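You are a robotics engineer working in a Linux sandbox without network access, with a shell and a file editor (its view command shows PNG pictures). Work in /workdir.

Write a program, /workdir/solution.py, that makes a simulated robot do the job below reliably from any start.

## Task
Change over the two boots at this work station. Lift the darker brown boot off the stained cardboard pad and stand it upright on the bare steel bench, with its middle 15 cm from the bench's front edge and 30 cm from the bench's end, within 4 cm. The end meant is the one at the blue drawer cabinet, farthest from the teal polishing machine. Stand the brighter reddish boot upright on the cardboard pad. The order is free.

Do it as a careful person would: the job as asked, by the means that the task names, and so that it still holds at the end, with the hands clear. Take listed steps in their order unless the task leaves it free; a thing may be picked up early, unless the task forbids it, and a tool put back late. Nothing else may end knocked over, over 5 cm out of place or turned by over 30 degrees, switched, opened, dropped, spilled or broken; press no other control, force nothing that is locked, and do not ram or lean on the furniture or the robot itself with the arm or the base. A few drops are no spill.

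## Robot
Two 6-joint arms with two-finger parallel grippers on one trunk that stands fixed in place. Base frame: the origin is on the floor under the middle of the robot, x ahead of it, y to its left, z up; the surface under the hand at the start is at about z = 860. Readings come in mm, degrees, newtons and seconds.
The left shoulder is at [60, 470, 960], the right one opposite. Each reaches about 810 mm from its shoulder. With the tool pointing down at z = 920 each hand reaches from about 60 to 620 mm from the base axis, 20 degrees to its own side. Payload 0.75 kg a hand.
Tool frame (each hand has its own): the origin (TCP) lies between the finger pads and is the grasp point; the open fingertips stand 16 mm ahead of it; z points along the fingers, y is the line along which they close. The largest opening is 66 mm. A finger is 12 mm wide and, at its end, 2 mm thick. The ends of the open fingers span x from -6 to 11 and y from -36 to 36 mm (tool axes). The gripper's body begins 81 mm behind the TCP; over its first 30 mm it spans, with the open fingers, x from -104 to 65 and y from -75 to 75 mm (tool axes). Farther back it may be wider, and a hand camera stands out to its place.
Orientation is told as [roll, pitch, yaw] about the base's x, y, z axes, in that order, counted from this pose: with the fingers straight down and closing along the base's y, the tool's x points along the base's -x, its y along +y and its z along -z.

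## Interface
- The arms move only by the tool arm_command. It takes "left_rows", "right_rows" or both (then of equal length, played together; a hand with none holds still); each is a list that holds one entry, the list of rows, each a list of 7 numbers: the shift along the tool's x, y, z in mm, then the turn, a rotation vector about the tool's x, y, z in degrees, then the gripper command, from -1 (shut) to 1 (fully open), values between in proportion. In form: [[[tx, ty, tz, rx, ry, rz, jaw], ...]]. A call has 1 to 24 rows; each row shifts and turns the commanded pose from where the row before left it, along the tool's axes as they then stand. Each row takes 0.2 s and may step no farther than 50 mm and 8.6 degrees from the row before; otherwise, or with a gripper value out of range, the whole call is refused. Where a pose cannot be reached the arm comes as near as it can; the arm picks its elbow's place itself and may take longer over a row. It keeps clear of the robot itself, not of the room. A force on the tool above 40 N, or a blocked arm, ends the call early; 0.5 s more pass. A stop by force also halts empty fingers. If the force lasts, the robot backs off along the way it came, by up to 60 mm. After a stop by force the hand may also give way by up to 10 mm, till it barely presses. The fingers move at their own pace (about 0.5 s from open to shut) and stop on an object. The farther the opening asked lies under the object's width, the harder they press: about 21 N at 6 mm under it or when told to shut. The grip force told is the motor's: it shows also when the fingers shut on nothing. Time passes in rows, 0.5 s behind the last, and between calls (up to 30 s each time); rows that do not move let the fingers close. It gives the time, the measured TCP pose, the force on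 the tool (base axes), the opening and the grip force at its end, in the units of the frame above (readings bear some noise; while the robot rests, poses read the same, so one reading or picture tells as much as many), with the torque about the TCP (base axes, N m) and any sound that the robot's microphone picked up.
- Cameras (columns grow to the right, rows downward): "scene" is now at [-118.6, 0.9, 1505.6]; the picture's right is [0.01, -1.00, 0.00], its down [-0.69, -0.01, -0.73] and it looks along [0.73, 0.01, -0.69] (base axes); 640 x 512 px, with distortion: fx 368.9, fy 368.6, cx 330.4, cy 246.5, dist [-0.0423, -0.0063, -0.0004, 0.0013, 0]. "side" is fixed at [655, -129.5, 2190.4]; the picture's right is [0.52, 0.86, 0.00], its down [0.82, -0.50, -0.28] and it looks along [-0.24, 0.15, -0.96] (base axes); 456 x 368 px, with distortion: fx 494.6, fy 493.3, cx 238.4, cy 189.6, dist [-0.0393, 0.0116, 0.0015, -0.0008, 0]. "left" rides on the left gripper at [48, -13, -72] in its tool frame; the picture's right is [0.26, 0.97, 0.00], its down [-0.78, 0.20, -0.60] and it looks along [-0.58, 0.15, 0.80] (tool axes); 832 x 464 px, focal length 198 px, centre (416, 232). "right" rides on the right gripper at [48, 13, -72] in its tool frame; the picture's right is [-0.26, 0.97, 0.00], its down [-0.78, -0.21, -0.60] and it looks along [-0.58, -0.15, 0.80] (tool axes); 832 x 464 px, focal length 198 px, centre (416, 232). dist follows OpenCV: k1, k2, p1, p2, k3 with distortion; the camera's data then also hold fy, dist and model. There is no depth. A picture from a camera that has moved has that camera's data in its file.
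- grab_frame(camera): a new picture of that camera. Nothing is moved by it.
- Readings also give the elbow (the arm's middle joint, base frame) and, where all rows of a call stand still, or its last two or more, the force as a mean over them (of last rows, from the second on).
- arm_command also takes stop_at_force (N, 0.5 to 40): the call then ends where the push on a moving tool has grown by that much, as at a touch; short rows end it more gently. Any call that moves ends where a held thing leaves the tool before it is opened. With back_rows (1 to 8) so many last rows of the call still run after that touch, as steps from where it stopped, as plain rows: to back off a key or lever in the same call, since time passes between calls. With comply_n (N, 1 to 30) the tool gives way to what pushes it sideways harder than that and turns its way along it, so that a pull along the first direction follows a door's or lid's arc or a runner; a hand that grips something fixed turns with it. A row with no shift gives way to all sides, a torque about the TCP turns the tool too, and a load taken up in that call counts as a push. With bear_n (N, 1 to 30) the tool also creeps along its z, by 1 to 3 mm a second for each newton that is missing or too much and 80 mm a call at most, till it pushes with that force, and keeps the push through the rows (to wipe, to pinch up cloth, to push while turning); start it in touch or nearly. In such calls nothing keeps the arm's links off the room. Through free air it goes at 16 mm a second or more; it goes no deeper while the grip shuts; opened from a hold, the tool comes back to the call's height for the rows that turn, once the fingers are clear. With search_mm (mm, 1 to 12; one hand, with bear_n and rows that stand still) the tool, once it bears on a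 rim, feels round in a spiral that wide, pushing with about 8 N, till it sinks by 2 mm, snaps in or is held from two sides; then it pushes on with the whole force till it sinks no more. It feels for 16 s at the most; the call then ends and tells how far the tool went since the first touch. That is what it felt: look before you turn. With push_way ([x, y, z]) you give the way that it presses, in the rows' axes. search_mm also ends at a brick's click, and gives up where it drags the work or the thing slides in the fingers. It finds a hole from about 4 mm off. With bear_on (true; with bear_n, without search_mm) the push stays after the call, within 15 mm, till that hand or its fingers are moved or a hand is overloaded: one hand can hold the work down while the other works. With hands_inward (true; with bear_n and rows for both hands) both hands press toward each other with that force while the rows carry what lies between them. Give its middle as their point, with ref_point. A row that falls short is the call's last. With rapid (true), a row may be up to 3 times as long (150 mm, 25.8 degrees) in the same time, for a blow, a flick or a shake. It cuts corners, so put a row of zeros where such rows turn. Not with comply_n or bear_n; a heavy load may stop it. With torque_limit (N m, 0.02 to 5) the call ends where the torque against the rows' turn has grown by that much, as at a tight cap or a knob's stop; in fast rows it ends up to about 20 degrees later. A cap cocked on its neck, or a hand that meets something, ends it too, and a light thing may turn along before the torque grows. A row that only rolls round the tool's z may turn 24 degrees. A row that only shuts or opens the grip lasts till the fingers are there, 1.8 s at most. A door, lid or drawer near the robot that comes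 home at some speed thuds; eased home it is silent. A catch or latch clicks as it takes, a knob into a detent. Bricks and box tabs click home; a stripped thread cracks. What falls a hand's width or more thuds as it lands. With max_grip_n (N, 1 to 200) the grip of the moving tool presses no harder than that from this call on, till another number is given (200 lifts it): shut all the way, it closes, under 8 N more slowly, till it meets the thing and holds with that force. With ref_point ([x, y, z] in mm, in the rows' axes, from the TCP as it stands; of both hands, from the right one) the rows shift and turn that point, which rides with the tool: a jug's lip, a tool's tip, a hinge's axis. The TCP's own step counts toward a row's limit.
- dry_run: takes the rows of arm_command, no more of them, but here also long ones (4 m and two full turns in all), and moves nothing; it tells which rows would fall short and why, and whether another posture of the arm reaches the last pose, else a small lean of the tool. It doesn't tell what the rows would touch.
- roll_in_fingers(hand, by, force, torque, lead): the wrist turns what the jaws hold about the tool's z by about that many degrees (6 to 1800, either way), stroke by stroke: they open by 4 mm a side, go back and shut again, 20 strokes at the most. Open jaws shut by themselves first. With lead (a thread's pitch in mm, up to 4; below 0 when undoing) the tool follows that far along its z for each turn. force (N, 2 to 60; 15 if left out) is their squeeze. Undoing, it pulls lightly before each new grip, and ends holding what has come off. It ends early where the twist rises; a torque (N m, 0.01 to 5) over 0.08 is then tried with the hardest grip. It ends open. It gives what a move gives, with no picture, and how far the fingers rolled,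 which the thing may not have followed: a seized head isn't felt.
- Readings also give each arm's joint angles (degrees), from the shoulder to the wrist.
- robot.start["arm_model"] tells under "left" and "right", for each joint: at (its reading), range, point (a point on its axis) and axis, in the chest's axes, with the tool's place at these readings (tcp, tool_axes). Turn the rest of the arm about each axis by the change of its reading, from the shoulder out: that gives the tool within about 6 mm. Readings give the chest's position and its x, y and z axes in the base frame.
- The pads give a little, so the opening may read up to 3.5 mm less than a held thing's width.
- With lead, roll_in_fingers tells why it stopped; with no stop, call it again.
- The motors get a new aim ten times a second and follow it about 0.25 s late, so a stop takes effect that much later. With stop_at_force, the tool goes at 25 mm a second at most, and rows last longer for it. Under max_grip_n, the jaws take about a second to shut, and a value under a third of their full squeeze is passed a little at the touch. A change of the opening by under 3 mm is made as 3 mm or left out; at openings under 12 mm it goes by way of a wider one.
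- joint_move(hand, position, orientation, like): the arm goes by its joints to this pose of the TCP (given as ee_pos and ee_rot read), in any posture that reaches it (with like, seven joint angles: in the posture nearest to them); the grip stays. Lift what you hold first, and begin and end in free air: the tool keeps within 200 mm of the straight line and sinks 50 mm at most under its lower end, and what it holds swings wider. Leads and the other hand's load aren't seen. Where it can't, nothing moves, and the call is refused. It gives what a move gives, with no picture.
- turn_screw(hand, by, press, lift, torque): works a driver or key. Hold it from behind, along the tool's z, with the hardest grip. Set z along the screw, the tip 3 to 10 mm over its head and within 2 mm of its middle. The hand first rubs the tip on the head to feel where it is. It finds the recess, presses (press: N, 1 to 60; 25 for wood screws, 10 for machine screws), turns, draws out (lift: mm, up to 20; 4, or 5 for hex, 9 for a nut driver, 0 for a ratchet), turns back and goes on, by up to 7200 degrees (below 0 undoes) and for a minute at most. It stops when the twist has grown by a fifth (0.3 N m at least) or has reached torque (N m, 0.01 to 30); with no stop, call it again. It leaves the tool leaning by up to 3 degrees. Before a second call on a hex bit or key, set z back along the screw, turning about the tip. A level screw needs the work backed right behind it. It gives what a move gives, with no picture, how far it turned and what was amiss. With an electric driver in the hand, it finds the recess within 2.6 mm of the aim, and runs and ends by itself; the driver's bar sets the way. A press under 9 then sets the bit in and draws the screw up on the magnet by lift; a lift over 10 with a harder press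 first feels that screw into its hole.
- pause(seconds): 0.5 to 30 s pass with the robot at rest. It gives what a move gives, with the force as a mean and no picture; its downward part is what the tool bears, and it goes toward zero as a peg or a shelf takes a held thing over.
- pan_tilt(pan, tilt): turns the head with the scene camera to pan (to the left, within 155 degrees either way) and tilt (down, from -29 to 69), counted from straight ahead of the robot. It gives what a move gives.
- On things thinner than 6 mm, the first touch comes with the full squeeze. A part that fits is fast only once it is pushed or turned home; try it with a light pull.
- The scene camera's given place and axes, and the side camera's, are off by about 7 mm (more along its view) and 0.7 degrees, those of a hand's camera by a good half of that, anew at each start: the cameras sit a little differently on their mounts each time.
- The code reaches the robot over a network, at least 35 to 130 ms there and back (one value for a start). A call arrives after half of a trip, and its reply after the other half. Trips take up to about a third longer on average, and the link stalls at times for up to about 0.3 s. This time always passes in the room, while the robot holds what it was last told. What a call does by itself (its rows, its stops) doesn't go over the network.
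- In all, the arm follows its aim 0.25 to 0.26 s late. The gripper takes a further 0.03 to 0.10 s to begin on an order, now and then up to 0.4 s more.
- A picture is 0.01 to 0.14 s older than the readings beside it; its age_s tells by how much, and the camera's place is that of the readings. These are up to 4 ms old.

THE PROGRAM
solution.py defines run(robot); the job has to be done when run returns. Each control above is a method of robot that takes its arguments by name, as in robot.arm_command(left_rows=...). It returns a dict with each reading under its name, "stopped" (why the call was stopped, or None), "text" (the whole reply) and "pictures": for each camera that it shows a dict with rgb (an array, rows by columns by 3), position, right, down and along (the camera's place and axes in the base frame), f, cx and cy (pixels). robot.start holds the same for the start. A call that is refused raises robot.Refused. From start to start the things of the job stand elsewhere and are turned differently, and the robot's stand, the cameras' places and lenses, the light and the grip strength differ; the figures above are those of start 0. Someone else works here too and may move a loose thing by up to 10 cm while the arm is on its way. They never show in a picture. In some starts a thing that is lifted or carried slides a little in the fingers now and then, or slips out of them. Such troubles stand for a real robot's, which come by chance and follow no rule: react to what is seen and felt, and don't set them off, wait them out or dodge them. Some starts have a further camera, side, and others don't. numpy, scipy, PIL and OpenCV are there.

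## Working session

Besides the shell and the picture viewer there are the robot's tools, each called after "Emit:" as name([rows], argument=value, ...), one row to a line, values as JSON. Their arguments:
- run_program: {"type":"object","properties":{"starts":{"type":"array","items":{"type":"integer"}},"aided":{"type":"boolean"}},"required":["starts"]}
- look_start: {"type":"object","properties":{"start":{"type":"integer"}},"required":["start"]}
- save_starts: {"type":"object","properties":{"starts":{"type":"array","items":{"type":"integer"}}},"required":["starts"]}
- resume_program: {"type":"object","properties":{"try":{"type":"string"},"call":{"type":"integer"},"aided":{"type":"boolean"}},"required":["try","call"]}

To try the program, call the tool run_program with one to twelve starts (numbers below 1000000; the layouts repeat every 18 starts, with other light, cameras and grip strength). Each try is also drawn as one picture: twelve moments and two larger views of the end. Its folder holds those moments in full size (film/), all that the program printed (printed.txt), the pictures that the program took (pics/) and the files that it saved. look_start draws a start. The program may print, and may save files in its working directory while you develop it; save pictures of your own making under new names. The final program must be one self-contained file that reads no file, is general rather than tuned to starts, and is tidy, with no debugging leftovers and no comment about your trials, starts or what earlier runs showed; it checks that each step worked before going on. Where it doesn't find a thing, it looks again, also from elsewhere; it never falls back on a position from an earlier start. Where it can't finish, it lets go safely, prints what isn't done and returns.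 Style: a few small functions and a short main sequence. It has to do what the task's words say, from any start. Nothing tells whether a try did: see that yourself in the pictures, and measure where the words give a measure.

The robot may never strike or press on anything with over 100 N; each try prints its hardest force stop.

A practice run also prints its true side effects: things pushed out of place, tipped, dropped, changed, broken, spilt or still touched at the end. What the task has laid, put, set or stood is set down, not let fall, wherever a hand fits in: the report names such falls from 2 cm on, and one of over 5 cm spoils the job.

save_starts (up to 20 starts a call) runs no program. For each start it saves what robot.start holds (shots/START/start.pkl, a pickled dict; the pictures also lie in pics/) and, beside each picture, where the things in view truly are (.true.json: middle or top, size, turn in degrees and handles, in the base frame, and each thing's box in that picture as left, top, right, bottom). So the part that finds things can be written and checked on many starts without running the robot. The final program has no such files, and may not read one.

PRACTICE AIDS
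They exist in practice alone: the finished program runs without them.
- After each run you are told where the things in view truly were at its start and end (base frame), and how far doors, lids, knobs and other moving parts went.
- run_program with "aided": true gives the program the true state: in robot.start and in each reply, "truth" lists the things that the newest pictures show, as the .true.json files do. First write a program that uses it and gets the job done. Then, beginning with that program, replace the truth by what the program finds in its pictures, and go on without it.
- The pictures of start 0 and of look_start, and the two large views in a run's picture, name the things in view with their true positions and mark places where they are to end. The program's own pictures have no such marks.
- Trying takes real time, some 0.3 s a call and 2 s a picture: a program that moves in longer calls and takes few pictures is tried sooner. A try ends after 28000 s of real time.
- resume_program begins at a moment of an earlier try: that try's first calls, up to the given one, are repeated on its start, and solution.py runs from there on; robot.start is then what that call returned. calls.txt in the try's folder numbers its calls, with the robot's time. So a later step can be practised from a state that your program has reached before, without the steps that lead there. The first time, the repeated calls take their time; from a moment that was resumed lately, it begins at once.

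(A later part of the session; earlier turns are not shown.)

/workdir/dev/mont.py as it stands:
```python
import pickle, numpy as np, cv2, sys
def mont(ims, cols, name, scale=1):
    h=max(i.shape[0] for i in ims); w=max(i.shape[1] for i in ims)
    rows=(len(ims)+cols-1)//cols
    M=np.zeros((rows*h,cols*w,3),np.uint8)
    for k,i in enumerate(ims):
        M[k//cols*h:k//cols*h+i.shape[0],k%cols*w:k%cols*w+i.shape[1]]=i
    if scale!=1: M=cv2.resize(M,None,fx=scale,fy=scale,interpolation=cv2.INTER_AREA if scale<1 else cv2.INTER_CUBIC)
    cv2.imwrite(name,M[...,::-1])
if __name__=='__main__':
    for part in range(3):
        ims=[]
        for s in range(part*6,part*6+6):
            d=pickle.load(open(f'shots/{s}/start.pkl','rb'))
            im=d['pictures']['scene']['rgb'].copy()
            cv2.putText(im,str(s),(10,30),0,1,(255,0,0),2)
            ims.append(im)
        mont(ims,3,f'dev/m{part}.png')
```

View /workdir/start0/pics/000_scene.png

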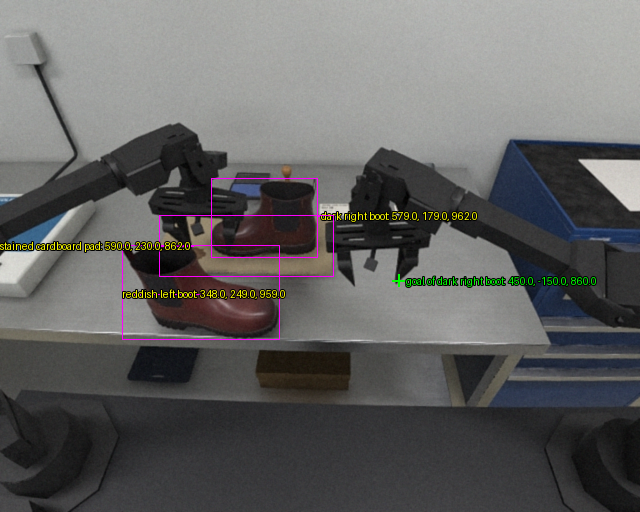

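```bash
cd /workdir; grep -h "^CYC" runs/012_*/printed.txt | sort -k2,2n -k3,3n -k4,4n | cut -c1-260 | head -110; cat dev/util.py; ls runs/011_start18 runs/011_start18/film
```

```text
CYC 15 0 157 | k 1 miss [ 0.1  0.5 -0.4] push [ 0. -0.  0.] | shut w 4.3 tw -10.0 [-1.  1.  0.] | lift n 1 tw -10.0 tilt 0 0 w 4.3 swing [-2. -1. -0.] low 32.0 | down dz -0 low 0.0 tilt 0 | open dz -1 tilt 0 | out dz 52 tw 0.0 [0. 1. 0.] tilt 0
CYC 15 0 157 | k 1 miss [ 1.7  1.9 -0.2] push [ 0. -0.  0.] | shut w 4.2 tw -2.0 [-1.  0.  0.] | lift n 1 tw -3.0 tilt 0 0 w 4.2 swing [0. 1. 0.] low 31.0 | down dz 0 low 0.0 tilt 1 | open dz 1 tilt 0 | out dz 52 tw 0.0 [0. 1. 0.] tilt 0
CYC 15 0 157 | k 1 miss [ 2.4  1.5 -2.8] push [ 0. -0.  0.] | shut w 4.4 tw -8.0 [-0. -1.  0.] | lift n 1 tw -9.0 tilt 1 1 w 4.0 swing [-2. -0. -0.] low 31.0 | down dz -0 low 0.0 tilt 0 | open dz -1 tilt 0 | out dz 53 tw 0.0 [ 0. -0.  0.] tilt 0
CYC 15 0 157 | k 1 miss [-0.8  0.9 -2.2] push [ 0. -0.  0.] | shut w 4.8 tw -4.0 [-1. -0.  0.] | lift n 1 tw -5.0 tilt 1 1 w 4.6 swing [-2.  2.  1.] low 31.0 | down dz 1 low 0.0 tilt 1 | open dz 1 tilt 0 | out dz 48 tw -1.0 [-0.  1.  0.] tilt 0
CYC 15 0 157 | k 1 miss [-1.  -0.7 -1.8] push [ 0. -0.  0.] | shut w 4.8 tw -6.0 [-2.  0.  0.] | lift n 1 tw -6.0 tilt 0 1 w 4.8 swing [-2. -1. -1.] low 31.0 | down dz 1 low 0.0 tilt 1 | open dz -1 tilt 0 | out dz 51 tw 0.0 [ 0.  2. -1.] tilt 0
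CYC 15 0 157 | k 1 miss [-1.7  0.7 -0.7] push [ 0. -0.  0.] | shut w 4.1 tw -10.0 [-1. -1.  0.] | lift n 1 tw -10.0 tilt 1 0 w 4.1 swing [-3. -1. -0.] low 35.0 | down dz -0 low 0.0 tilt 0 | open dz -2 tilt 0 | out dz 51 tw 0.0 [0. 1. 0.] tilt 0
CYC 15 0 157 | k 2 miss [ 1.8  0.7 -1.7] push [ 0. -0.  0.] | shut w 4.9 tw 3.0 [-0. -1.  0.] | lift n 1 tw 4.0 tilt 1 1 w 4.8 swing [-0.  0. -0.] low 29.0 | down dz 1 low 0.0 tilt 0 | open dz -0 tilt 0 | out dz 50 tw 0.0 [0. 1. 0.] tilt 0
CYC 15 3 157 | k 1 miss [-0.6  0.4 -0.9] push [ 0. -0.  0.] | shut w 4.8 tw 2.0 [ 0. -0.  0.] | lift n 1 tw 4.0 tilt 2 4 w 4.4 swing [-2. -0.  1.] low 29.0 | down dz 1 low -1.0 tilt 3 | open dz 1 tilt 0 | out dz 49 tw -1.0 [-1.  5. -3.] tilt 0
CYC 15 3 157 | k 1 miss [0.2 1.8 0.5] push [ 0. -0.  0.] | shut w 4.2 tw -4.0 [-1. -0.  0.] | lift n 1 tw -4.0 tilt 0 0 w 4.2 swing [-2.  1. -1.] low 31.0 | down dz 1 low 0.0 tilt 1 | open dz -2 tilt 0 | out dz 51 tw 0.0 [-0.  2.  0.] tilt 0
CYC 15 3 157 | k 1 miss [0.7 1.8 2.9] push [ 0. -0.  0.] | shut w 4.0 tw -6.0 [-1. -0.  0.] | lift n 1 tw -6.0 tilt 1 0 w 4.0 swing [-2.  0. -0.] low 32.0 | down dz 1 low 0.0 tilt 1 | open dz 1 tilt 0 | out dz 53 tw 0.0 [-0.  1.  0.] tilt 0
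CYC 15 3 157 | k 2 miss [ 0.6  0.1 -0.6] push [ 0. -0.  0.] | shut w 4.8 tw 1.0 [-1.  0.  0.] | lift n 1 tw 3.0 tilt 2 2 w 4.8 swing [-2.  0. -1.] low 26.0 | down dz 2 low -1.0 tilt 2 | open dz 0 tilt 0 | out dz 49 tw 0.0 [-2.  1. -2.] tilt 0
CYC 15 3 157 | k 2 miss [ 1.1  3.  -0.2] push [ 0. -0.  0.] | shut w 4.8 tw 4.0 [ 1. -1.  0.] | lift n 1 tw 4.0 tilt 1 1 w 4.8 swing [ 0.  1. -0.] low 28.0 | down dz 2 low -1.0 tilt 1 | open dz 1 tilt 0 | out dz 48 tw 0.0 [-1.  1. -1.] tilt 0
CYC 25 0 157 | k 1 miss [ 0.  -1.3 -0.4] push [ 0. -0.  0.] | shut w 7.2 tw 0.0 [ 3. -1.  0.] | lift n 1 tw 1.0 tilt 0 4 w 3.6 swing [  5.   6. -37.] low -1.0 | down dz 39 low -1.0 tilt 2 | open dz 39 tilt 0 | out dz 56 tw 0.0 [-0.  4. -1.] tilt 0
CYC 25 0 157 | k 1 miss [ 0.6  0.1 -2.4] push [ 0. -0.  0.] | shut w 8.0 tw -8.0 [ 1. -0.  0.] | lift n 1 tw -6.0 tilt 2 3 w 7.6 swing [-1. -0. -1.] low 26.0 | down dz 1 low 0.0 tilt 1 | open dz 1 tilt 0 | out dz 46 tw -1.0 [-2.  2. -1.] tilt 0
CYC 25 0 157 | k 1 miss [ 0.6  0.7 -0.2] push [ 0. -0.  0.] | shut w 8.0 tw -7.0 [ 2. -0.  0.] | lift n 1 tw -5.0 tilt 2 2 w 7.6 swing [-1. -0.  0.] low 26.0 | down dz 2 low -1.0 tilt 1 | open dz -0 tilt 0 | out dz 50 tw 0.0 [-1.  1. -1.] tilt 0
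CYC 25 0 157 | k 1 miss [ 1.1  0.9 -3. ] push [ 0. -0.  0.] | shut w 6.8 tw -9.0 [ 1. -0.  0.] | lift n 1 tw -9.0 tilt 1 1 w 6.5 swing [-0. -0. -1.] low 30.0 | down dz 1 low -1.0 tilt 1 | open dz 1 tilt 0 | out dz 47 tw 0.0 [-1.  1. -1.] tilt 0
CYC 25 0 157 | k 2 miss [ 0.3  0.7 -2.9] push [ 0. -0.  0.] | shut w 6.8 tw -7.0 [-0. -1.  0.] | lift n 1 tw -7.0 tilt 1 0 w 6.5 swing [-2. -0. -3.] low 29.0 | down dz 1 low 0.0 tilt 0 | open dz -0 tilt 0 | out dz 49 tw 0.0 [ 0. -0.  0.] tilt 0
CYC 25 0 157 | k 2 miss [ 4.9 -0.2 14.5] push [-59. -16.   0.] | shut w 0.0 tw 0.0 [-59. -16.   0.] | lift n 0 tw 0.0 tilt 0 0 w 0.0 swing [-49.  -7.  -3.] low 0.0 | down dz -9 low 0.0 tilt 0 | open dz -10 tilt 0 | out dz 51 tw 0.0 [ 0. -0.  0.] tilt 0
CYC 25 0 163 | k 1 miss [ 0.5  0.6 -1.2] push [ 0. -0.  0.] | shut w 6.7 tw -2.0 [ 2. -1. -1.] | lift n 1 tw -1.0 tilt 1 2 w 6.7 swing [-1. -0.  1.] low 28.0 | down dz 2 low -1.0 tilt 2 | open dz -1 tilt 0 | out dz 47 tw 0.0 [-0.  3. -2.] tilt 0
CYC 25 0 163 | k 1 miss [ 0.9 -0.6 -2.2] push [ 0. -0.  0.] | shut w 6.8 tw 9.0 [ 1. -0.  0.] | lift n 1 tw 9.0 tilt 3 3 w 6.7 swing [ 1. -0.  1.] low 32.0 | down dz 0 low -1.0 tilt 3 | open dz -0 tilt 0 | out dz 46 tw 0.0 [ 1.  4. -2.] tilt 0
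CYC 25 0 163 | k 2 miss [ 0.   0.  -1.4] push [ 0. -0.  0.] | shut w 6.5 tw -4.0 [ 0. -0.  0.] | lift n 1 tw -4.0 tilt 0 1 w 6.3 swing [ 1.  1. -0.] low 29.0 | down dz 1 low 0.0 tilt 0 | open dz 1 tilt 0 | out dz 46 tw 0.0 [ 0. -0.  0.] tilt 0
CYC 25 0 163 | k 2 miss [ 0.3  0.8 -2. ] push [ 0. -0.  0.] | shut w 5.1 tw -4.0 [ 0. -1. -1.] | lift n 1 tw -4.0 tilt 1 2 w 5.1 swing [1. 1. 1.] low 31.0 | down dz -0 low 0.0 tilt 2 | open dz 1 tilt 0 | out dz 44 tw -2.0 [-6.  5. -1.] tilt 0
CYC 25 0 163 | k 2 miss [-1.3 -0.6  0.6] push [0. 0. 0.] | shut w 6.1 tw -5.0 [-1. -1.  0.] | lift n 1 tw -5.0 tilt 1 1 w 6.1 swing [-0.  1. -1.] low 35.0 | down dz 2 low 0.0 tilt 1 | open dz -3 tilt 0 | out dz 49 tw -0.0 [0. 2. 0.] tilt 0
CYC 25 4 157 | k 1 miss [ 0.6 -0.2 -1.5] push [ 0. -0.  0.] | shut w 6.8 tw -4.0 [ 1. -1.  0.] | lift n 1 tw -2.0 tilt 2 3 w 6.8 swing [-2.  0. -0.] low 25.0 | down dz 3 low -1.0 tilt 2 | open dz 3 tilt 0 | out dz 45 tw -1.0 [-3.  2. -2.] tilt 0
CYC 25 4 157 | k 1 miss [ 0.7  0.7 -2.9] push [ 0. -0.  0.] | shut w 8.1 tw -2.0 [ 1. -1.  0.] | lift n 1 tw 1.0 tilt 3 3 w 7.4 swing [-1.  0. -1.] low 25.0 | down dz 4 low -2.0 tilt 2 | open dz 4 tilt 0 | out dz 44 tw -1.0 [-3.  1. -3.] tilt 0
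CYC 25 4 157 | k 1 miss [ 1.5  0.1 -0.5] push [ 0. -0.  0.] | shut w 7.8 tw 2.0 [ 3. -1.  0.] | lift n 1 tw 3.0 tilt 2 2 w 7.0 swing [0. 1. 1.] low 28.0 | down dz 6 low -1.0 tilt 7 | open dz 4 tilt 2 | out dz 48 tw -5.0 [-1.  9. -5.] tilt 0
CYC 25 4 157 | k 2 miss [ 0.6  0.8 -0.4] push [ 0. -0.  0.] | shut w 6.4 tw 4.0 [ 0. -1.  0.] | lift n 1 tw 3.0 tilt 0 1 w 6.4 swing [-1.  1. -2.] low 30.0 | down dz 1 low 0.0 tilt 1 | open dz -2 tilt 0 | out dz 48 tw 0.0 [-1.  1. -1.] tilt 0
CYC 25 4 163 | k 2 miss [ 0.  -0.5  2.9] push [ 0. -0.  0.] | shut w 5.9 tw 2.0 [ 1. -1.  0.] | lift n 1 tw 3.0 tilt 1 0 w 0.0 swing [  3.   5. -25.] low 0.0 | down dz 18 low 0.0 tilt 1 | open dz 20 tilt 0 | out dz 26 tw 1.0 [-40.  -4.   0.] tilt 0
CYC 25 4 163 | k 2 miss [ 1.5  2.2 -5.6] push [ 0. -0.  0.] | shut w 6.7 tw 3.0 [ 1. -0.  0.] | lift n 0 tw 4.0 tilt 0 0 w 0.0 swing [ 1.  0. -0.] low 0.0 | down dz 38 low 0.0 tilt 0 | open dz 38 tilt 0 | out dz 45 tw 0.0 [ 0. -0.  0.] tilt 0
CYC 25 8 157 | k 1 miss [ 0.8  0.6 -0. ] push [ 0. -0.  0.] | shut w 6.8 tw 1.0 [-1.  1. -1.] | lift n 1 tw 1.0 tilt 0 1 w 6.4 swing [-2. -0.  0.] low 30.0 | down dz 1 low 0.0 tilt 1 | open dz -1 tilt 0 | out dz 47 tw -1.0 [0. 1. 0.] tilt 0
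CYC 25 8 157 | k 2 miss [ 0.   0.5 -6.6] push [ 0. -0.  0.] | shut w 8.4 tw 4.0 [ 0. -0.  0.] | lift n 1 tw 6.0 tilt 2 2 w 7.6 swing [-0.  1. -1.] low 31.0 | down dz 2 low -1.0 tilt 3 | open dz 1 tilt 0 | out dz 46 tw 0.0 [ 1.  4. -2.] tilt 0
CYC 25 8 157 | k 2 miss [ 0.4  1.4 -3. ] push [ 0. -0.  0.] | shut w 7.6 tw 6.0 [-0. -1.  0.] | lift n 1 tw 6.0 tilt 0 1 w 7.4 swing [ 0.  0. -0.] low 31.0 | down dz 1 low 0.0 tilt 1 | open dz 1 tilt 0 | out dz 47 tw 0.0 [0. 2. 0.] tilt 0
CYC 25 8 157 | k 2 miss [ 0.6  1.5 -4.9] push [ 0. -0.  0.] | shut w 8.4 tw 3.0 [ 1. -1.  0.] | lift n 1 tw 4.0 tilt 3 3 w 8.0 swing [-0.  1.  1.] low 26.0 | down dz 1 low 0.0 tilt 2 | open dz -0 tilt 0 | out dz 49 tw 0.0 [-0.  3. -2.] tilt 0
CYC 25 8 163 | k 1 miss [ 2.   1.5 -1. ] push [ 0. -0.  0.] | shut w 7.0 tw 7.0 [1. 1. 0.] | lift n 1 tw 7.0 tilt 0 1 w 6.8 swing [2. 2. 1.] low 31.0 | down dz 1 low 0.0 tilt 1 | open dz -3 tilt 0 | out dz 46 tw 0.0 [0. 2. 0.] tilt 0
CYC 25 8 163 | k 2 miss [-1.1 -0.7  0.8] push [0. 0. 0.] | shut w 6.8 tw 8.0 [-2. -1.  0.] | lift n 1 tw 8.0 tilt 1 2 w 6.5 swing [-2.  1. -2.] low 32.0 | down dz 1 low -1.0 tilt 2 | open dz -3 tilt 0 | out dz 49 tw -0.0 [ 1.  4. -1.] tilt 0
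CYC 35 0 157 | k 0 miss [1.5 0.9 1.8] push [ 0. -0.  0.] | shut w 11.2 tw -5.0 [ 4. -0.  0.] | lift n 1 tw -5.0 tilt 1 1 w 11.2 swing [4. 1. 1.] low 32.0 | down dz 1 low 0.0 tilt 1 | open dz 2 tilt 0 | out dz 45 tw 0.0 [0. 1. 0.] tilt 0
CYC 35 0 157 | k 1 miss [-1.1  1.2  1. ] push [ 0. -0.  0.] | shut w 10.8 tw -6.0 [ 1. -1.  0.] | lift n 1 tw -6.0 tilt 0 1 w 10.8 swing [ 3. -2. -1.] low 31.0 | down dz 0 low 0.0 tilt 1 | open dz 1 tilt 0 | out dz 46 tw 0.0 [0. 1. 0.] tilt 0
CYC 35 0 157 | k 1 miss [-3.3  0.1  1.2] push [ 0. -0. -1.] | shut w 11.4 tw -8.0 [ 3. -1. -1.] | lift n 1 tw -7.0 tilt 1 2 w 11.0 swing [-0. -2. -0.] low 29.0 | down dz 1 low 0.0 tilt 2 | open dz 1 tilt 0 | out dz 46 tw 0.0 [ 0.  3. -1.] tilt 0
CYC 35 0 157 | k 2 miss [ 0.4  0.6 -0.3] push [-1. -1.  0.] | shut w 10.8 tw -9.0 [ 1. -2.  0.] | lift n 1 tw -8.0 tilt 2 3 w 10.1 swing [-2. -0. -2.] low 27.0 | down dz 4 low -1.0 tilt 4 | open dz 1 tilt 0 | out dz 47 tw 0.0 [ 0.  7. -3.] tilt 0
CYC 35 0 157 | k 2 miss [ 2.  -0.3  0.4] push [-0. -1.  0.] | shut w 10.4 tw -4.0 [ 5. -3.  1.] | lift n 1 tw 4.0 tilt 10 11 w 7.4 swing [ 4.  2. -1.] low 25.0 | down dz 5 low -3.0 tilt 11 | open dz 6 tilt 6 | out dz 41 tw -10.0 [-3. 12. -6.] tilt 2
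CYC 35 0 157 | k 2 miss [ 3.1 -1.3  4.2] push [ 0. -0. -1.] | shut w 11.2 tw -13.0 [ 9. -1. -1.] | lift n 1 tw -12.0 tilt 1 2 w 11.2 swing [ 6. -0.  5.] low 28.0 | down dz 3 low 0.0 tilt 1 | open dz 1 tilt 0 | out dz 49 tw 0.0 [-1.  1. -1.] tilt 0
CYC 35 0 157 | k 2 miss [-0.7  2.6  3.8] push [ 0. -1. -1.] | shut w 11.4 tw -9.0 [ 6. -2.  0.] | lift n 1 tw -8.0 tilt 0 1 w 11.3 swing [ 4. -0.  0.] low 34.0 | down dz 0 low 0.0 tilt 1 | open dz 1 tilt 0 | out dz 47 tw -1.0 [-0.  1.  0.] tilt 0
CYC 35 0 157 | k 2 miss [0.6 0.4 0.2] push [-0. -1.  0.] | shut w 11.1 tw -7.0 [ 4. -3.  0.] | lift n 1 tw -4.0 tilt 0 0 w 0.0 swing [  3.   5. -37.] low 0.0 | down dz 12 low 0.0 tilt 0 | open dz 17 tilt 0 | out dz 35 tw 1.0 [-32.  -0.   1.] tilt 0
CYC 35 0 157 | k 2 miss [0.9 1.4 4.3] push [ 0. -0.  0.] | shut w 10.3 tw -7.0 [ 2. -4.  0.] | lift n 1 tw 15.0 tilt 3 2 w 0.0 swing [  5.  -5. -23.] low -1.0 | down dz -4 low -1.0 tilt 2 | open dz -6 tilt 2 | out dz 46 tw 0.0 [-5.  1.  0.] tilt 2
CYC 35 0 163 | k 0 miss [-2.5  1.   0.1] push [ 0. -0.  0.] | shut w 9.6 tw -4.0 [ 0. -0. -1.] | lift n 1 tw 3.0 tilt 8 9 w 6.7 swing [-4.  6. -1.] low 19.0 | down dz 7 low 0.0 tilt 8 | open dz 2 tilt 5 | out dz 45 tw -12.0 [-9.  7. -6.] tilt 0
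CYC 35 0 163 | k 1 miss [ 1.2 -2.   2. ] push [ 0. -0.  0.] | shut w 8.4 tw 4.0 [5. 1. 0.] | lift n 1 tw 4.0 tilt 1 0 w 0.0 swing [4. 1. 2.] low 0.0 | down dz 33 low 0.0 tilt 1 | open dz 37 tilt 0 | out dz 51 tw 1.0 [-29.   1.  -1.] tilt 0
CYC 35 0 163 | k 1 miss [ 1.3  1.8 -0. ] push [ 0. -0.  0.] | shut w 9.9 tw -2.0 [ 3. -1.  0.] | lift n 1 tw -2.0 tilt 1 2 w 9.5 swing [ 3. -0.  0.] low 30.0 | down dz 1 low 0.0 tilt 1 | open dz -2 tilt 0 | out dz 49 tw -1.0 [-1.  1.  0.] tilt 0
CYC 35 0 163 | k 1 miss [-0.4  0.2  0.2] push [ 1. -0.  0.] | shut w 8.8 tw -6.0 [12. -2.  1.] | lift n 1 tw -4.0 tilt 5 8 w 8.0 swing [10. -1. -0.] low 24.0 | down dz 3 low -3.0 tilt 6 | open dz -0 tilt 0 | out dz 48 tw -3.0 [-2.  8. -7.] tilt 0
CYC 35 0 163 | k 2 miss [ 2.1  2.1 -2.7] push [ 0. -0.  0.] | shut w 8.4 tw -4.0 [ 1. -1.  1.] | lift n 1 tw -3.0 tilt 3 4 w 8.4 swing [ 2.  1. -0.] low 30.0 | down dz 2 low -1.0 tilt 3 | open dz 2 tilt 0 | out dz 45 tw -1.0 [-1.  5. -3.] tilt 0
CYC 35 0 163 | k 2 miss [ 4.8 -1.2 -0.7] push [-0. -1.  0.] | shut w 10.5 tw -10.0 [ 5. -4.  0.] | lift n 1 tw -1.0 tilt 13 13 w 6.5 swing [-1.  7. -0.] low 12.0 | down dz 8 low -1.0 tilt 12 | open dz -1 tilt 11 | out dz 47 tw -6.0 [-3. 18. -8.] tilt 0
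CYC 35 4 157 | k 0 miss [ 1.7  0.8 -0. ] push [ 0. -0.  0.] | shut w 11.4 tw -3.0 [ 4. -0. -1.] | lift n 1 tw -2.0 tilt 1 2 w 11.2 swing [ 4.  0. -1.] low 29.0 | down dz 1 low 0.0 tilt 1 | open dz -1 tilt 0 | out dz 49 tw 0.0 [-1.  2. -1.] tilt 0
CYC 35 4 157 | k 0 miss [-2.3  1.3  2.2] push [ 0. -0.  0.] | shut w 10.4 tw 2.0 [2. 2. 0.] | lift n 1 tw 7.0 tilt 5 10 w 6.8 swing [-0.  5. -1.] low 20.0 | down dz 10 low 0.0 tilt 10 | open dz 11 tilt 5 | out dz 29 tw -11.0 [-3.  9. -7.] tilt 0
CYC 35 4 157 | k 1 miss [ 1.3  1.8 -1.8] push [ 0. -0.  0.] | shut w 11.0 tw -4.0 [ 3. -0.  0.] | lift n 1 tw 5.0 tilt 9 10 w 7.6 swing [ 1.  6. -2.] low 21.0 | down dz 8 low -2.0 tilt 10 | open dz 3 tilt 7 | out dz 43 tw -13.0 [-8.  9. -7.] tilt 0
CYC 35 4 157 | k 1 miss [ 2.   1.2 -1.6] push [ 0. -0.  0.] | shut w 12.6 tw -2.0 [ 3. -0.  0.] | lift n 1 tw 6.0 tilt 8 9 w 8.1 swing [ 2.  4. -1.] low 21.0 | down dz 6 low -1.0 tilt 9 | open dz 3 tilt 4 | out dz 47 tw -14.0 [-11.  11.  -6.] tilt 0
CYC 35 4 157 | k 1 miss [ 3.   0.5 -2.3] push [0. 0. 0.] | shut w 11.2 tw -4.0 [ 4. -3.  0.] | lift n 1 tw 5.0 tilt 9 10 w 7.5 swing [ 2.  4. -4.] low 25.0 | down dz 8 low -3.0 tilt 11 | open dz 1 tilt 10 | out dz 45 tw -3.0 [ 1. 17. -7.] tilt 0
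CYC 35 4 157 | k 1 miss [-0.5  1.9 -0.4] push [ 0. -0.  0.] | shut w 13.3 tw 0.0 [3. 1. 0.] | lift n 1 tw 8.0 tilt 8 9 w 8.1 swing [ 1.  7. -4.] low 24.0 | down dz 8 low -1.0 tilt 8 | open dz 9 tilt 2 | out dz 34 tw -10.0 [-4. 11. -6.] tilt 0
CYC 35 4 157 | k 1 miss [-1.1 -1.8  1.8] push [ 0. -0. -1.] | shut w 12.4 tw -8.0 [6. 3. 0.] | lift n 1 tw -7.0 tilt 1 2 w 12.0 swing [3. 1. 2.] low 28.0 | down dz 3 low -1.0 tilt 1 | open dz -1 tilt 0 | out dz 50 tw 0.0 [ 2.  1. -1.] tilt 0
CYC 35 4 157 | k 2 miss [-0.7  2.7  1.6] push [ 0. -1.  0.] | shut w 11.0 tw -3.0 [ 8. -3.  0.] | lift n 1 tw 3.0 tilt 5 0 w 0.0 swing [ 8.  4. -2.] low 0.0 | down dz -7 low 0.0 tilt 0 | open dz -7 tilt 0 | out dz 48 tw 2.0 [-8. -0.  0.] tilt 0
CYC 35 4 163 | k 0 miss [ 0.9  0.6 -0.1] push [ 0. -0.  0.] | shut w 9.7 tw 1.0 [ 4. -0.  0.] | lift n 1 tw 2.0 tilt 1 4 w 8.4 swing [4. 1. 0.] low 29.0 | down dz 4 low -1.0 tilt 5 | open dz 2 tilt 1 | out dz 46 tw -3.0 [-2.  6. -3.] tilt 0
CYC 35 4 163 | k 0 miss [ 1.3 -0.1  0.3] push [-78. -36.   0.] | shut w 0.0 tw -2.0 [-78. -36.   0.] | lift n 0 tw -2.0 tilt 0 0 w 0.0 swing [-75. -33. -25.] low 0.0 | down dz -7 low 0.0 tilt 0 | open dz -7 tilt 0 | out dz 47 tw -0.0 [0. 0. 0.] tilt 0
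CYC 35 4 163 | k 0 miss [-3.8 -0.7  2.4] push [ 0. -0.  0.] | shut w 9.2 tw 1.0 [-1.  0.  0.] | lift n 1 tw 2.0 tilt 1 1 w 8.8 swing [-2.  1.  1.] low 31.0 | down dz 0 low 0.0 tilt 1 | open dz -2 tilt 0 | out dz 50 tw 0.0 [0. 1. 0.] tilt 0
CYC 35 4 163 | k 1 miss [-0.5  1.8  0. ] push [ 0. -0.  0.] | shut w 9.6 tw -4.0 [ 1. -0.  0.] | lift n 1 tw -2.0 tilt 1 3 w 9.4 swing [-0.  2.  2.] low 29.0 | down dz 1 low -1.0 tilt 1 | open dz 1 tilt 0 | out dz 47 tw 0.0 [-1.  3. -1.] tilt 0
CYC 35 4 163 | k 2 miss [ 0.4  0.1 -1.6] push [ 0. -0.  0.] | shut w 9.9 tw -3.0 [ 2. -1.  0.] | lift n 1 tw -2.0 tilt 1 6 w 7.6 swing [ 1.  1. -0.] low 25.0 | down dz 6 low -1.0 tilt 7 | open dz 3 tilt 2 | out dz 46 tw -6.0 [-3.  9. -4.] tilt 0
CYC 35 4 163 | k 2 miss [ 1.8  1.7 -2.2] push [ 0. -0.  0.] | shut w 9.6 tw 4.0 [5. 2. 0.] | lift n 1 tw 9.0 tilt 2 0 w 0.0 swing [  8.  10. -37.] low 0.0 | down dz 35 low 0.0 tilt 0 | open dz 35 tilt 0 | out dz 55 tw 0.0 [ 0. -0.  0.] tilt 0
CYC 35 8 157 | k 0 miss [-0.4  1.5  1.8] push [ 0. -0.  0.] | shut w 12.0 tw 3.0 [4. 5. 0.] | lift n 1 tw 10.0 tilt 0 4 w 0.0 swing [  0.  22. -37.] low -1.0 | down dz 38 low 0.0 tilt 0 | open dz 44 tilt 0 | out dz 52 tw 1.0 [-25.  -2.   0.] tilt 0
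CYC 35 8 157 | k 1 miss [ 0.2  1.3 -3. ] push [0. 0. 0.] | shut w 11.9 tw -1.0 [ 3. -1.  0.] | lift n 1 tw 8.0 tilt 8 9 w 8.2 swing [ 1.  5. -3.] low 30.0 | down dz 7 low -3.0 tilt 9 | open dz 2 tilt 8 | out dz 44 tw -5.0 [-2. 12. -6.] tilt 0
CYC 35 8 157 | k 1 miss [-3.2  1.6  0.4] push [ 0. -0.  0.] | shut w 15.6 tw -1.0 [17. -0.  0.] | lift n 1 tw 15.0 tilt 12 14 w 7.6 swing [ 6.  8. -4.] low 3.0 | down dz 19 low -6.0 tilt 12 | open dz 8 tilt 10 | out dz 39 tw -25.0 [-11.   1. -14.] tilt 0
CYC 35 8 157 | k 2 miss [ 1.1  1.3 -1.2] push [ 0. -0. -1.] | shut w 20.8 tw -1.0 [11.  1.  0.] | lift n 1 tw 14.0 tilt 10 11 w 8.8 swing [2. 8. 0.] low 15.0 | down dz 10 low -1.0 tilt 11 | open dz 8 tilt 9 | out dz 40 tw -13.0 [-11.   9.  -7.] tilt 2
CYC 35 8 157 | k 2 miss [ 1.5 -2.4  0.7] push [ 0. -0.  0.] | shut w 11.5 tw -1.0 [ 4. -1.  0.] | lift n 0 tw 5.0 tilt 4 5 w 8.5 swing [ 3.  1. -4.] low 22.0 | down dz 6 low -1.0 tilt 5 | open dz 7 tilt 0 | out dz 41 tw -8.0 [-6.  8. -4.] tilt 0
CYC 35 8 157 | k 2 miss [-0.5  0.1 -2.4] push [ 0. -0.  0.] | shut w 12.0 tw 1.0 [4. 1. 0.] | lift n 1 tw 8.0 tilt 5 7 w 8.4 swing [ 1.  7. -2.] low 22.0 | down dz 5 low 0.0 tilt 6 | open dz 6 tilt 0 | out dz 40 tw -9.0 [-9.  6. -4.] tilt 0
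CYC 35 8 163 | k 1 miss [ 1.4  0.4 -2. ] push [ 0. -0.  0.] | shut w 10.4 tw 1.0 [ 4. -0.  0.] | lift n 1 tw 8.0 tilt 5 5 w 8.2 swing [ 4.  3. -1.] low 24.0 | down dz 6 low -1.0 tilt 6 | open dz 7 tilt 1 | out dz 41 tw -2.0 [-1.  8. -4.] tilt 0
CYC 35 8 163 | k 2 miss [ 0.8  0.4 -2.1] push [ 0. -0.  0.] | shut w 8.9 tw 3.0 [ 1. -1.  0.] | lift n 1 tw 6.0 tilt 0 0 w 0.0 swing [  2.   7. -41.] low 0.0 | down dz 9 low 0.0 tilt 1 | open dz -6 tilt 0 | out dz 47 tw 6.0 [-25.   9.   0.] tilt 0
CYC 35 8 163 | k 2 miss [ 0.8  2.1 -3.6] push [ 0. -0.  0.] | shut w 9.2 tw 4.0 [3. 3. 0.] | lift n 1 tw 7.0 tilt 2 3 w 8.4 swing [ 1.  5. -1.] low 28.0 | down dz 2 low -1.0 tilt 2 | open dz 4 tilt 0 | out dz 42 tw -1.0 [-1.  4. -1.] tilt 0
CYC 45 0 157 | k 2 miss [-0.6  4.1  6. ] push [ 0. -0.  0.] | shut w 14.6 tw -5.0 [9. 1. 0.] | lift n 1 tw 4.0 tilt 11 12 w 8.4 swing [-1. 10. -1.] low 18.0 | down dz 10 low -1.0 tilt 12 | open dz 11 tilt 6 | out dz 37 tw -13.0 [-8. 13. -8.] tilt 0
CYC 45 0 157 | k 2 miss [-1.1  0.1  9. ] push [ 0. -0.  0.] | shut w 12.9 tw -10.0 [ 5.  1. -1.] | lift n 1 tw -9.0 tilt 1 3 w 12.2 swing [4. 2. 1.] low 34.0 | down dz 1 low -1.0 tilt 3 | open dz 3 tilt 0 | out dz 44 tw 0.0 [-2.  5. -2.] tilt 0
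CYC 45 0 157 | k 2 miss [-4.   0.9  5.5] push [-1.  1. -1.] | shut w 13.3 tw -11.0 [ 8.  4. -1.] | lift n 1 tw -10.0 tilt 1 2 w 12.2 swing [1. 3. 0.] low 32.0 | down dz 2 low -1.0 tilt 2 | open dz 3 tilt 0 | out dz 45 tw 0.0 [-2.  3. -1.] tilt 0
CYC 45 0 157 | k 2 miss [-4.1 -0.6  6.8] push [ 0. -0. -1.] | shut w 13.0 tw -11.0 [ 9.  3. -1.] | lift n 1 tw -10.0 tilt 0 0 w 0.0 swing [ 1.  1. -0.] low 0.0 | down dz -8 low 0.0 tilt 0 | open dz -9 tilt 0 | out dz 49 tw 0.0 [ 0. -0.  0.] tilt 0
CYC 45 0 157 | k 2 miss [-4.4 -2.4  6. ] push [-0. -1.  0.] | shut w 12.8 tw -12.0 [7. 3. 1.] | lift n 1 tw -12.0 tilt 3 3 w 12.4 swing [2. 3. 4.] low 29.0 | down dz 3 low -1.0 tilt 3 | open dz 4 tilt 0 | out dz 44 tw 0.0 [-6.  7. -2.] tilt 0
CYC 45 0 157 | k 2 miss [0.2 1.9 7.4] push [-0. -1.  0.] | shut w 13.5 tw -10.0 [ 8.  2. -1.] | lift n 1 tw -9.0 tilt 2 2 w 12.3 swing [6. 3. 1.] low 30.0 | down dz 3 low -1.0 tilt 3 | open dz 5 tilt 0 | out dz 43 tw -1.0 [-2.  4. -2.] tilt 0
CYC 45 0 163 | k 0 miss [-2.   0.7  2.3] push [ 0. -0.  0.] | shut w 13.3 tw -5.0 [10. -0. -1.] | lift n 0 tw 2.0 tilt 0 4 w 2.6 swing [  7.  16. -26.] low 1.0 | down dz 30 low -2.0 tilt 5 | open dz 30 tilt 5 | out dz 50 tw -1.0 [ 2. -7. -3.] tilt 0
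CYC 45 0 163 | k 0 miss [-3.6 -0.5  1.8] push [ 0. -0.  0.] | shut w 12.6 tw -7.0 [2. 1. 0.] | lift n 1 tw -5.0 tilt 2 3 w 11.2 swing [ 3.  1. -0.] low 31.0 | down dz 3 low -1.0 tilt 4 | open dz 4 tilt 0 | out dz 43 tw -1.0 [ 0.  6. -3.] tilt 0
CYC 45 0 163 | k 0 miss [-4.7  0.7  2.1] push [ 0. -0.  0.] | shut w 12.7 tw -8.0 [ 0.  1. -1.] | lift n 1 tw -2.0 tilt 0 0 w 0.0 swing [  0.  -3. -34.] low 0.0 | down dz 24 low -1.0 tilt 2 | open dz 27 tilt 0 | out dz 35 tw 3.0 [-29.  -2.   2.] tilt 5
CYC 45 0 163 | k 1 miss [-4.9  0.3  2. ] push [ 0. -0. -1.] | shut w 13.3 tw -8.0 [ 5. -2.  0.] | lift n 1 tw 5.0 tilt 10 11 w 8.1 swing [-3.  6. -3.] low 19.0 | down dz 9 low -3.0 tilt 11 | open dz 3 tilt 9 | out dz 45 tw -12.0 [-6. 11. -6.] tilt 2
CYC 45 0 163 | k 2 miss [-0.5  1.2  1.4] push [-0. -1.  0.] | shut w 12.0 tw -7.0 [ 7. -3.  0.] | lift n 1 tw -5.0 tilt 2 12 w 7.6 swing [ 5. -1. -1.] low 22.0 | down dz 9 low -3.0 tilt 12 | open dz 11 tilt 6 | out dz 39 tw -10.0 [-2. 13. -7.] tilt 2
CYC 45 0 163 | k 2 miss [-3.8  1.  19.3] push [ 60. -12.   1.] | shut w 0.0 tw -1.0 [ 61. -15.   0.] | lift n 1 tw -1.0 tilt 0 0 w 0.0 swing [ 59. -10. -14.] low 0.0 | down dz 38 low 0.0 tilt 0 | open dz 37 tilt 0 | out dz 57 tw 0.0 [ 0. -0.  0.] tilt 0
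CYC 45 0 163 | k 2 miss [1.4 0.7 3.4] push [0. 0. 0.] | shut w 10.2 tw -18.0 [ 3.  2. -1.] | lift n 1 tw -17.0 tilt 3 4 w 9.2 swing [1. 6. 4.] low 35.0 | down dz 5 low -1.0 tilt 3 | open dz 2 tilt 0 | out dz 43 tw 1.0 [-3.  5. -2.] tilt 0
CYC 45 4 157 | k 2 miss [ 2.5 -0.4  6.2] push [-1. -2.  0.] | shut w 17.5 tw -4.0 [ 4. -2. -1.] | lift n 1 tw 2.0 tilt 10 10 w 8.7 swing [3. 6. 0.] low 20.0 | down dz 9 low -3.0 tilt 11 | open dz 5 tilt 8 | out dz 44 tw -16.0 [-6. 13. -7.] tilt 0
CYC 45 4 157 | k 2 miss [ 4.8 -1.2  3. ] push [-1. -3.  2.] | shut w 12.6 tw -10.0 [-0. -2.  0.] | lift n 1 tw 2.0 tilt 12 13 w 7.5 swing [3. 8. 1.] low 21.0 | down dz 9 low -4.0 tilt 14 | open dz 1 tilt 14 | out dz 45 tw -2.0 [ 1. 22. -8.] tilt 0
CYC 45 4 157 | k 2 miss [-3.1  1.   5. ] push [ 0. -0.  0.] | shut w 17.3 tw -2.0 [8. 2. 0.] | lift n 1 tw 7.0 tilt 10 3 w 0.0 swing [-2. 10. -3.] low 0.0 | down dz -5 low 0.0 tilt 3 | open dz -5 tilt 0 | out dz 42 tw 1.0 [-7.  1.  0.] tilt 3
CYC 45 4 157 | k 2 miss [-4.9 -0.6  5.4] push [ 0. -0. -1.] | shut w 13.3 tw -8.0 [ 9.  6. -1.] | lift n 1 tw -7.0 tilt 2 3 w 11.9 swing [ 0.  5. -0.] low 31.0 | down dz 2 low -1.0 tilt 3 | open dz 3 tilt 0 | out dz 43 tw -1.0 [ 0.  6. -2.] tilt 0
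CYC 45 4 157 | k 2 miss [-5.9 -3.3  8.6] push [-1.  0. -1.] | shut w 13.8 tw -9.0 [10.  8. -1.] | lift n 1 tw -7.0 tilt 3 4 w 12.0 swing [ 1.  3. -0.] low 31.0 | down dz 3 low -1.0 tilt 5 | open dz 2 tilt 0 | out dz 46 tw 0.0 [-1.  7. -3.] tilt 0
CYC 45 4 163 | k 0 miss [-2.2  0.3  1.4] push [ 0. -0.  0.] | shut w 14.4 tw -4.0 [3. 2. 0.] | lift n 1 tw 5.0 tilt 9 0 w 0.0 swing [-1.  8. -2.] low 0.0 | down dz -10 low 0.0 tilt 0 | open dz -10 tilt 0 | out dz 49 tw 0.0 [ 0. -0.  0.] tilt 0
CYC 45 4 163 | k 0 miss [-2.9  0.8  1.6] push [ 0. -0.  0.] | shut w 14.6 tw -1.0 [ 4. -1.  0.] | lift n 1 tw 8.0 tilt 10 11 w 8.4 swing [ 0.  8. -3.] low 16.0 | down dz 29 low 0.0 tilt 1 | open dz 14 tilt 0 | out dz 35 tw -3.0 [-3. -4. -1.] tilt 0
CYC 45 4 163 | k 2 miss [ 0.7  2.5 -0.8] push [ 0. -1.  0.] | shut w 15.8 tw -1.0 [ 5. -1.  0.] | lift n 1 tw 7.0 tilt 11 15 w 7.6 swing [ 0.  9. -1.] low 12.0 | down dz 11 low 0.0 tilt 15 | open dz 11 tilt 10 | out dz 34 tw -16.0 [-11.  16.  -8.] tilt 2
CYC 45 4 163 | k 2 miss [-1.3  0.   1.3] push [ 0. -2.  0.] | shut w 14.1 tw -5.0 [ 8. -2.  0.] | lift n 1 tw 7.0 tilt 1 2 w 0.0 swing [  1.  19. -31.] low -1.0 | down dz -9 low -1.0 tilt 2 | open dz -11 tilt 1 | out dz 52 tw 1.0 [ 0. -0.  0.] tilt 2
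CYC 45 4 163 | k 2 miss [-1.6 -1.4  2.7] push [ 0. -0. -1.] | shut w 13.5 tw -7.0 [10.  8.  0.] | lift n 1 tw -7.0 tilt 2 2 w 12.5 swing [5. 5. 1.] low 32.0 | down dz 3 low -1.0 tilt 2 | open dz 4 tilt 0 | out dz 44 tw 0.0 [-1.  3. -2.] tilt 0
CYC 45 4 163 | k 2 miss [-3.3 -1.   2.7] push [ 0. -0. -1.] | shut w 13.6 tw -7.0 [ 9.  5. -1.] | lift n 1 tw 6.0 tilt 14 14 w 7.6 swing [-0. 14. -2.] low 15.0 | down dz 11 low -2.0 tilt 14 | open dz 5 tilt 12 | out dz 43 tw -15.0 [-11.  13.  -8.] tilt 2
CYC 45 4 163 | k 2 miss [-5.1 -1.6  1.4] push [ 0. -0. -1.] | shut w 14.1 tw -7.0 [ 9.  6. -1.] | lift n 1 tw 14.0 tilt 2 2 w 4.8 swing [ -2.   6. -20.] low 8.0 | down dz 21 low 0.0 tilt 0 | open dz 13 tilt 2 | out dz 34 tw -6.0 [-4. -3.  1.] tilt 0
CYC 45 8 157 | k 0 miss [-0.4 -0.   3. ] push [ 0. -0.  0.] | shut w 14.4 tw -6.0 [ 3. -0. -1.] | lift n 1 tw 3.0 tilt 10 10 w 8.3 swing [-1.  9. -2.] low 19.0 | down dz 10 low -1.0 tilt 10 | open dz 10 tilt 4 | out dz 38 tw -11.0 [-5. 12. -7.] tilt 0
CYC 45 8 157 | k 2 miss [ 3.8 -2.7  6.3] push [0. 1. 0.] | shut w 13.6 tw -7.0 [ 5.  4. -1.] | lift n 1 tw 5.0 tilt 12 14 w 7.8 swing [ 5. 12. -0.] low 22.0 | down dz 10 low -4.0 tilt 14 | open dz 2 tilt 13 | out dz 44 tw -2.0 [ 4. 23. -8.] tilt 0
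CYC 45 8 157 | k 2 miss [-0.7  0.8  6.8] push [-0. -1.  0.] | shut w 23.9 tw -4.0 [12. -0.  0.] | lift n 1 tw -3.0 tilt 6 7 w 11.0 swing [ 4. 11.  0.] low 25.0 | down dz 6 low -2.0 tilt 7 | open dz 5 tilt 2 | out dz 45 tw -7.0 [-5. 12. -5.] tilt 0
CYC 45 8 157 | k 2 miss [-1.9 -1.6  8. ] push [-1.  3.  0.] | shut w 15.6 tw -2.0 [10. 10. -1.] | lift n 1 tw 8.0 tilt 12 13 w 8.0 swing [-2. 17.  0.] low 15.0 | down dz 9 low -2.0 tilt 13 | open dz 5 tilt 10 | out dz 42 tw -16.0 [-11.  14.  -7.] tilt 2
CYC 45 8 157 | k 2 miss [-4.1 -3.1  6. ] push [-1.  1. -1.] | shut w 16.5 tw -2.0 [11.  9. -1.] | lift n 1 tw 7.0 tilt 0 0 w 0.0 swing [ -1.  27. -37.] low 0.0 | down dz -10 low 0.0 tilt 0 | open dz -10 tilt 0 | out dz 50 tw 0.0 [ 0. -0.  0.] tilt 0
CYC 45 8 163 | k 0 miss [-4.  -1.1  2.2] push [ 0. -0.  0.] | shut w 15.2 tw -2.0 [ 1.  1. -1.] | lift n 1 tw 8.0 tilt 11 12 w 8.2 swing [-2. 11. -2.] low 17.0 | down dz 10 low -3.0 tilt 12 | open dz 12 tilt 7 | out dz 36 tw -17.0 [-7. 16. -8.] tilt 0
CYC 45 8 163 | k 0 miss [-4.9  0.6  1.1] push [ 0. -0.  0.] | shut w 12.0 tw -9.0 [ 6. -0. -1.] | lift n 1 tw -8.0 tilt 1 2 w 11.6 swing [6. 1. 1.] low 27.0 | down dz 3 low 0.0 tilt 1 | open dz -0 tilt 0 | out dz 50 tw 0.0 [-1.  1. -1.] tilt 0
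CYC 45 8 163 | k 2 miss [-0.4 -0.6  2.3] push [ 1. -0. -1.] | shut w 15.2 tw 1.0 [10.  1.  0.] | lift n 1 tw 8.0 tilt 7 7 w 9.2 swing [ 3.  8. -4.] low 16.0 | down dz 9 low -2.0 tilt 7 | open dz 11 tilt 1 | out dz 35 tw -4.0 [ 0. 10. -5.] tilt 0
CYC 45 8 163 | k 2 miss [-3.3 -2.7  4.1] push [ 0. -0. -1.] | shut w 13.6 tw -9.0 [ 7.  3. -1.] | lift n 1 tw 4.0 tilt 12 13 w 8.0 swing [-0. 11. -2.] low 20.0 | down dz 10 low -3.0 tilt 13 | open dz 5 tilt 11 | out dz 43 tw -14.0 [-10.  11.  -7.] tilt 2
import json, cv2, numpy as np, sys, glob, pickle
sys.path.insert(0,'/workdir/dev')
from mont import mont
np.set_printoptions(precision=1, suppress=True, linewidth=200)
def pic(path):
    p=json.load(open(path[:-4]+'.json')); p={k:(np.array(v) if isinstance(v,list) else v) for k,v in p.items()}
    p['rgb']=cv2.imread(path)[...,::-1].copy(); return p
def show_view(v,gain=170): return np.clip(np.sqrt(np.clip(v.rgb,0,9))*gain,0,255).astype(np.uint8).copy()
def outline(im,mask,col):
    cs,_=cv2.findContours(mask,cv2.RETR_LIST,cv2.CHAIN_APPROX_NONE); cv2.drawContours(im,cs,-1,col,1)
def logs(pattern='runs/0[01][09]_start*/log.pkl'):
    out={}
    for f in sorted(glob.glob(pattern),key=lambda f:int(f.split('start')[1].split('/')[0])):
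        out[int(f.split('start')[1].split('/')[0])]=pickle.load(open(f,'rb'))
    return out
def tru(truth): return {t['name'][:4]:t for t in truth if 'centre' in t}
runs/011_start18:
calls.txt
film
film.png
log.pkl
pics
printed.txt
solution.py

runs/011_start18/film:
00_0s.png
01_17s.png
02_33s.png
03_42s.png
04_54s.png
05_59s.png
06_77s.png
07_90s.png
08_98s.png
09_105s.png
10_113s.png
11_124s.png
```

```bash
cd /workdir; python3 dev/t19.py | cut -c1-200
```

```text
18 45 w 9.2 share 0.09 [1. 1. 1. 0. 0. 0.] slide -3.0 true -2.3 tilt 4 [11.1  0.6  0.3]
18 35 w 8.2 share 0.30 [1. 3. 1. 2. 0. 2.] slide -2.5 true 1.5 tilt 9 [ 9.2 -0.3 -5.1]
18 35 w 7.5 share 0.48 [1. 4. 1. 4. 0. 5.] slide 9.7 true 2.5 tilt 10 [9.1 0.8 0.1]
18 35 w 6.5 share 0.52 [3. 5. 2. 5. 3. 3.] slide 8.7 true -0.3 tilt 13 [11.   3.6  1.4]
18 45 w 7.8 share 0.09 [1. 1. 1. 1. 1. 1.] slide -3.2 true -1.5 tilt 14 [ 9.4 -5.7  0.1]
18 45 w 7.5 share 0.11 [1. 1. 1. 0. 1. 0.] slide 11.1 true -2.0 tilt 13 [-2.2  0.1 -1.5]
18 25 w 6.1 share 0.41 [4. 3. 4. 2. 3. 3.] slide 2.6 true 1.2 tilt 1 [-0.7 -0.3  4.2]
19 15 w 4.6 share 0.39 [3. 3. 4. 1. 3. 2.] slide 0.6 true -1.1 tilt 1 [-3.   0.3 -2.3]
19 45 w 12.3 share 0.40 [1. 4. 2. 2. 2. 2.] slide -0.4 true -0.3 tilt 2 [-6.4  2.2 -3.9]
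20 15 w 4.0 share 0.44 [4. 3. 4. 4. 4. 3.] slide 2.3 true 0.3 tilt 1 [-1.7 -0.3 -3.7]
20 25 w 3.6 share 0.47 [3. 1. 5. 1. 5. 5.] slide 31.8 true 36.7 tilt 4 [-0.2 -0.4 -2.7]
23 35 w 11.0 share 0.30 [3. 2. 2. 2. 2. 1.] slide 0.4 true -0.1 tilt 2 [ 1.2  1.3 -6.8]
23 45 w 12.0 share 0.43 [4. 3. 1. 2. 1. 2.] slide -1.9 true -1.0 tilt 4 [-4.9  1.7 -7.3]
23 25 w 7.6 share 0.33 [3. 2. 3. 2. 2. 1.] slide -0.6 true 0.5 tilt 3 [ 2.2  2.5 -6.9]
23 15 w 4.8 share 0.40 [3. 1. 4. 2. 3. 1.] slide -0.8 true 0.6 tilt 1 [ 4.4  0.3 -8.6]
24 35 w 12.0 share 0.13 [1. 1. 1. 0. 1. 1.] slide 0.9 true 0.9 tilt 2 [-2.2  0.3  7.3]
24 35 w 11.2 share 0.21 [0. 1. 1. 1. 1. 2.] slide 23.9 true -3.4 tilt 2 [-7.2 -5.1 -3.7]
24 45 w 8.0 share 0.31 [1. 2. 2. 1. 2. 3.] slide 22.2 true -0.2 tilt 13 [-10.9  -2.8  -2. ]
24 45 w 12.4 share 0.18 [0. 1. 1. 2. 1. 2.] slide 18.3 true 1.0 tilt 3 [-14.3  -0.6   1.1]
24 25 w 7.6 share 0.23 [2. 1. 2. 1. 2. 1.] slide -3.5 true 0.2 tilt 2 [ 1.   2.8 -6.6]
24 35 w 8.8 share 0.24 [1. 1. 2. 2. 1. 2.] slide 25.2 true -0.1 tilt 11 [-6.7 -3.1  5.6]
24 25 w 8.0 share 0.23 [2. 2. 2. 2. 2. 1.] slide -0.8 true 1.0 tilt 3 [0.4 2.3 1.8]
24 45 w 11.6 share 0.24 [1. 2. 2. 2. 1. 2.] slide 17.5 true 1.1 tilt 2 [-11.3  -3.2   2.2]
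25 45 w 11.2 share 0.40 [3. 4. 3. 3. 1. 2.] slide 0.9 true 0.7 tilt 3 [-6.3 -0.8  0.2]
25 15 w 4.3 share 0.44 [4. 2. 4. 3. 4. 2.] slide 0.2 true -0.1 tilt 0 [-2.1 -0.  -4. ]
25 45 w 12.2 share 0.25 [0. 2. 1. 2. 2. 2.] slide 13.8 true 0.3 tilt 2 [-8.7 -1.6 -1.3]
25 35 w 10.8 share 0.20 [2. 2. 1. 1. 2. 1.] slide -0.7 true 0.9 tilt 1 [ 0.2  0.2 -5.2]
25 25 w 6.5 share 0.36 [3. 2. 4. 3. 3. 1.] slide 2.1 true 0.9 tilt 1 [  3.6   0.7 -11.5]
25 45 w 11.9 share 0.26 [1. 2. 1. 3. 2. 2.] slide 16.3 true 0.0 tilt 3 [-12.8  -2.3  -0.3]
26 35 w 7.6 share 0.30 [3. 2. 3. 3. 2. 2.] slide -4.2 true 3.7 tilt 14 [0.4 5.7 1.3]
28 45 w 9.2 share 0.33 [3. 3. 3. 3. 3. 2.] slide 9.4 true 5.2 tilt 7 [-4.8  0.5  1.9]
28 45 w 4.8 share 0.33 [1. 1. 3. 2. 3. 2.] slide 10.0 true 22.5 tilt 2 [1.9 2.8 6.9]
30 45 w 8.4 share 0.57 [6. 5. 4. 4. 2. 4.] slide -7.6 true 1.8 tilt 12 [-7.1  3.4 -0.8]
34 25 w 7.0 share 0.41 [4. 4. 3. 3. 3. 3.] slide -2.8 true -1.0 tilt 2 [-3.3  1.4  4.4]
34 15 w 4.1 share 0.31 [3. 2. 3. 1. 3. 2.] slide 2.2 true -0.3 tilt 0 [-0.7 -0.  -2.4]
34 45 w 2.6 share 0.45 [3. 3. 3. 3. 2. 4.] slide 26.7 true 28.0 tilt 4 [-9.1 -2.3 -4. ]
34 45 w 12.2 share 0.21 [2. 1. 1. 0. 1. 2.] slide 21.5 true -1.7 tilt 3 [-8.4 -4.9 -9.2]
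89 err sd 7.032695067897206 mean 0.9749576421476226 share [ 8.9 23.3 52.9 70. ]
```

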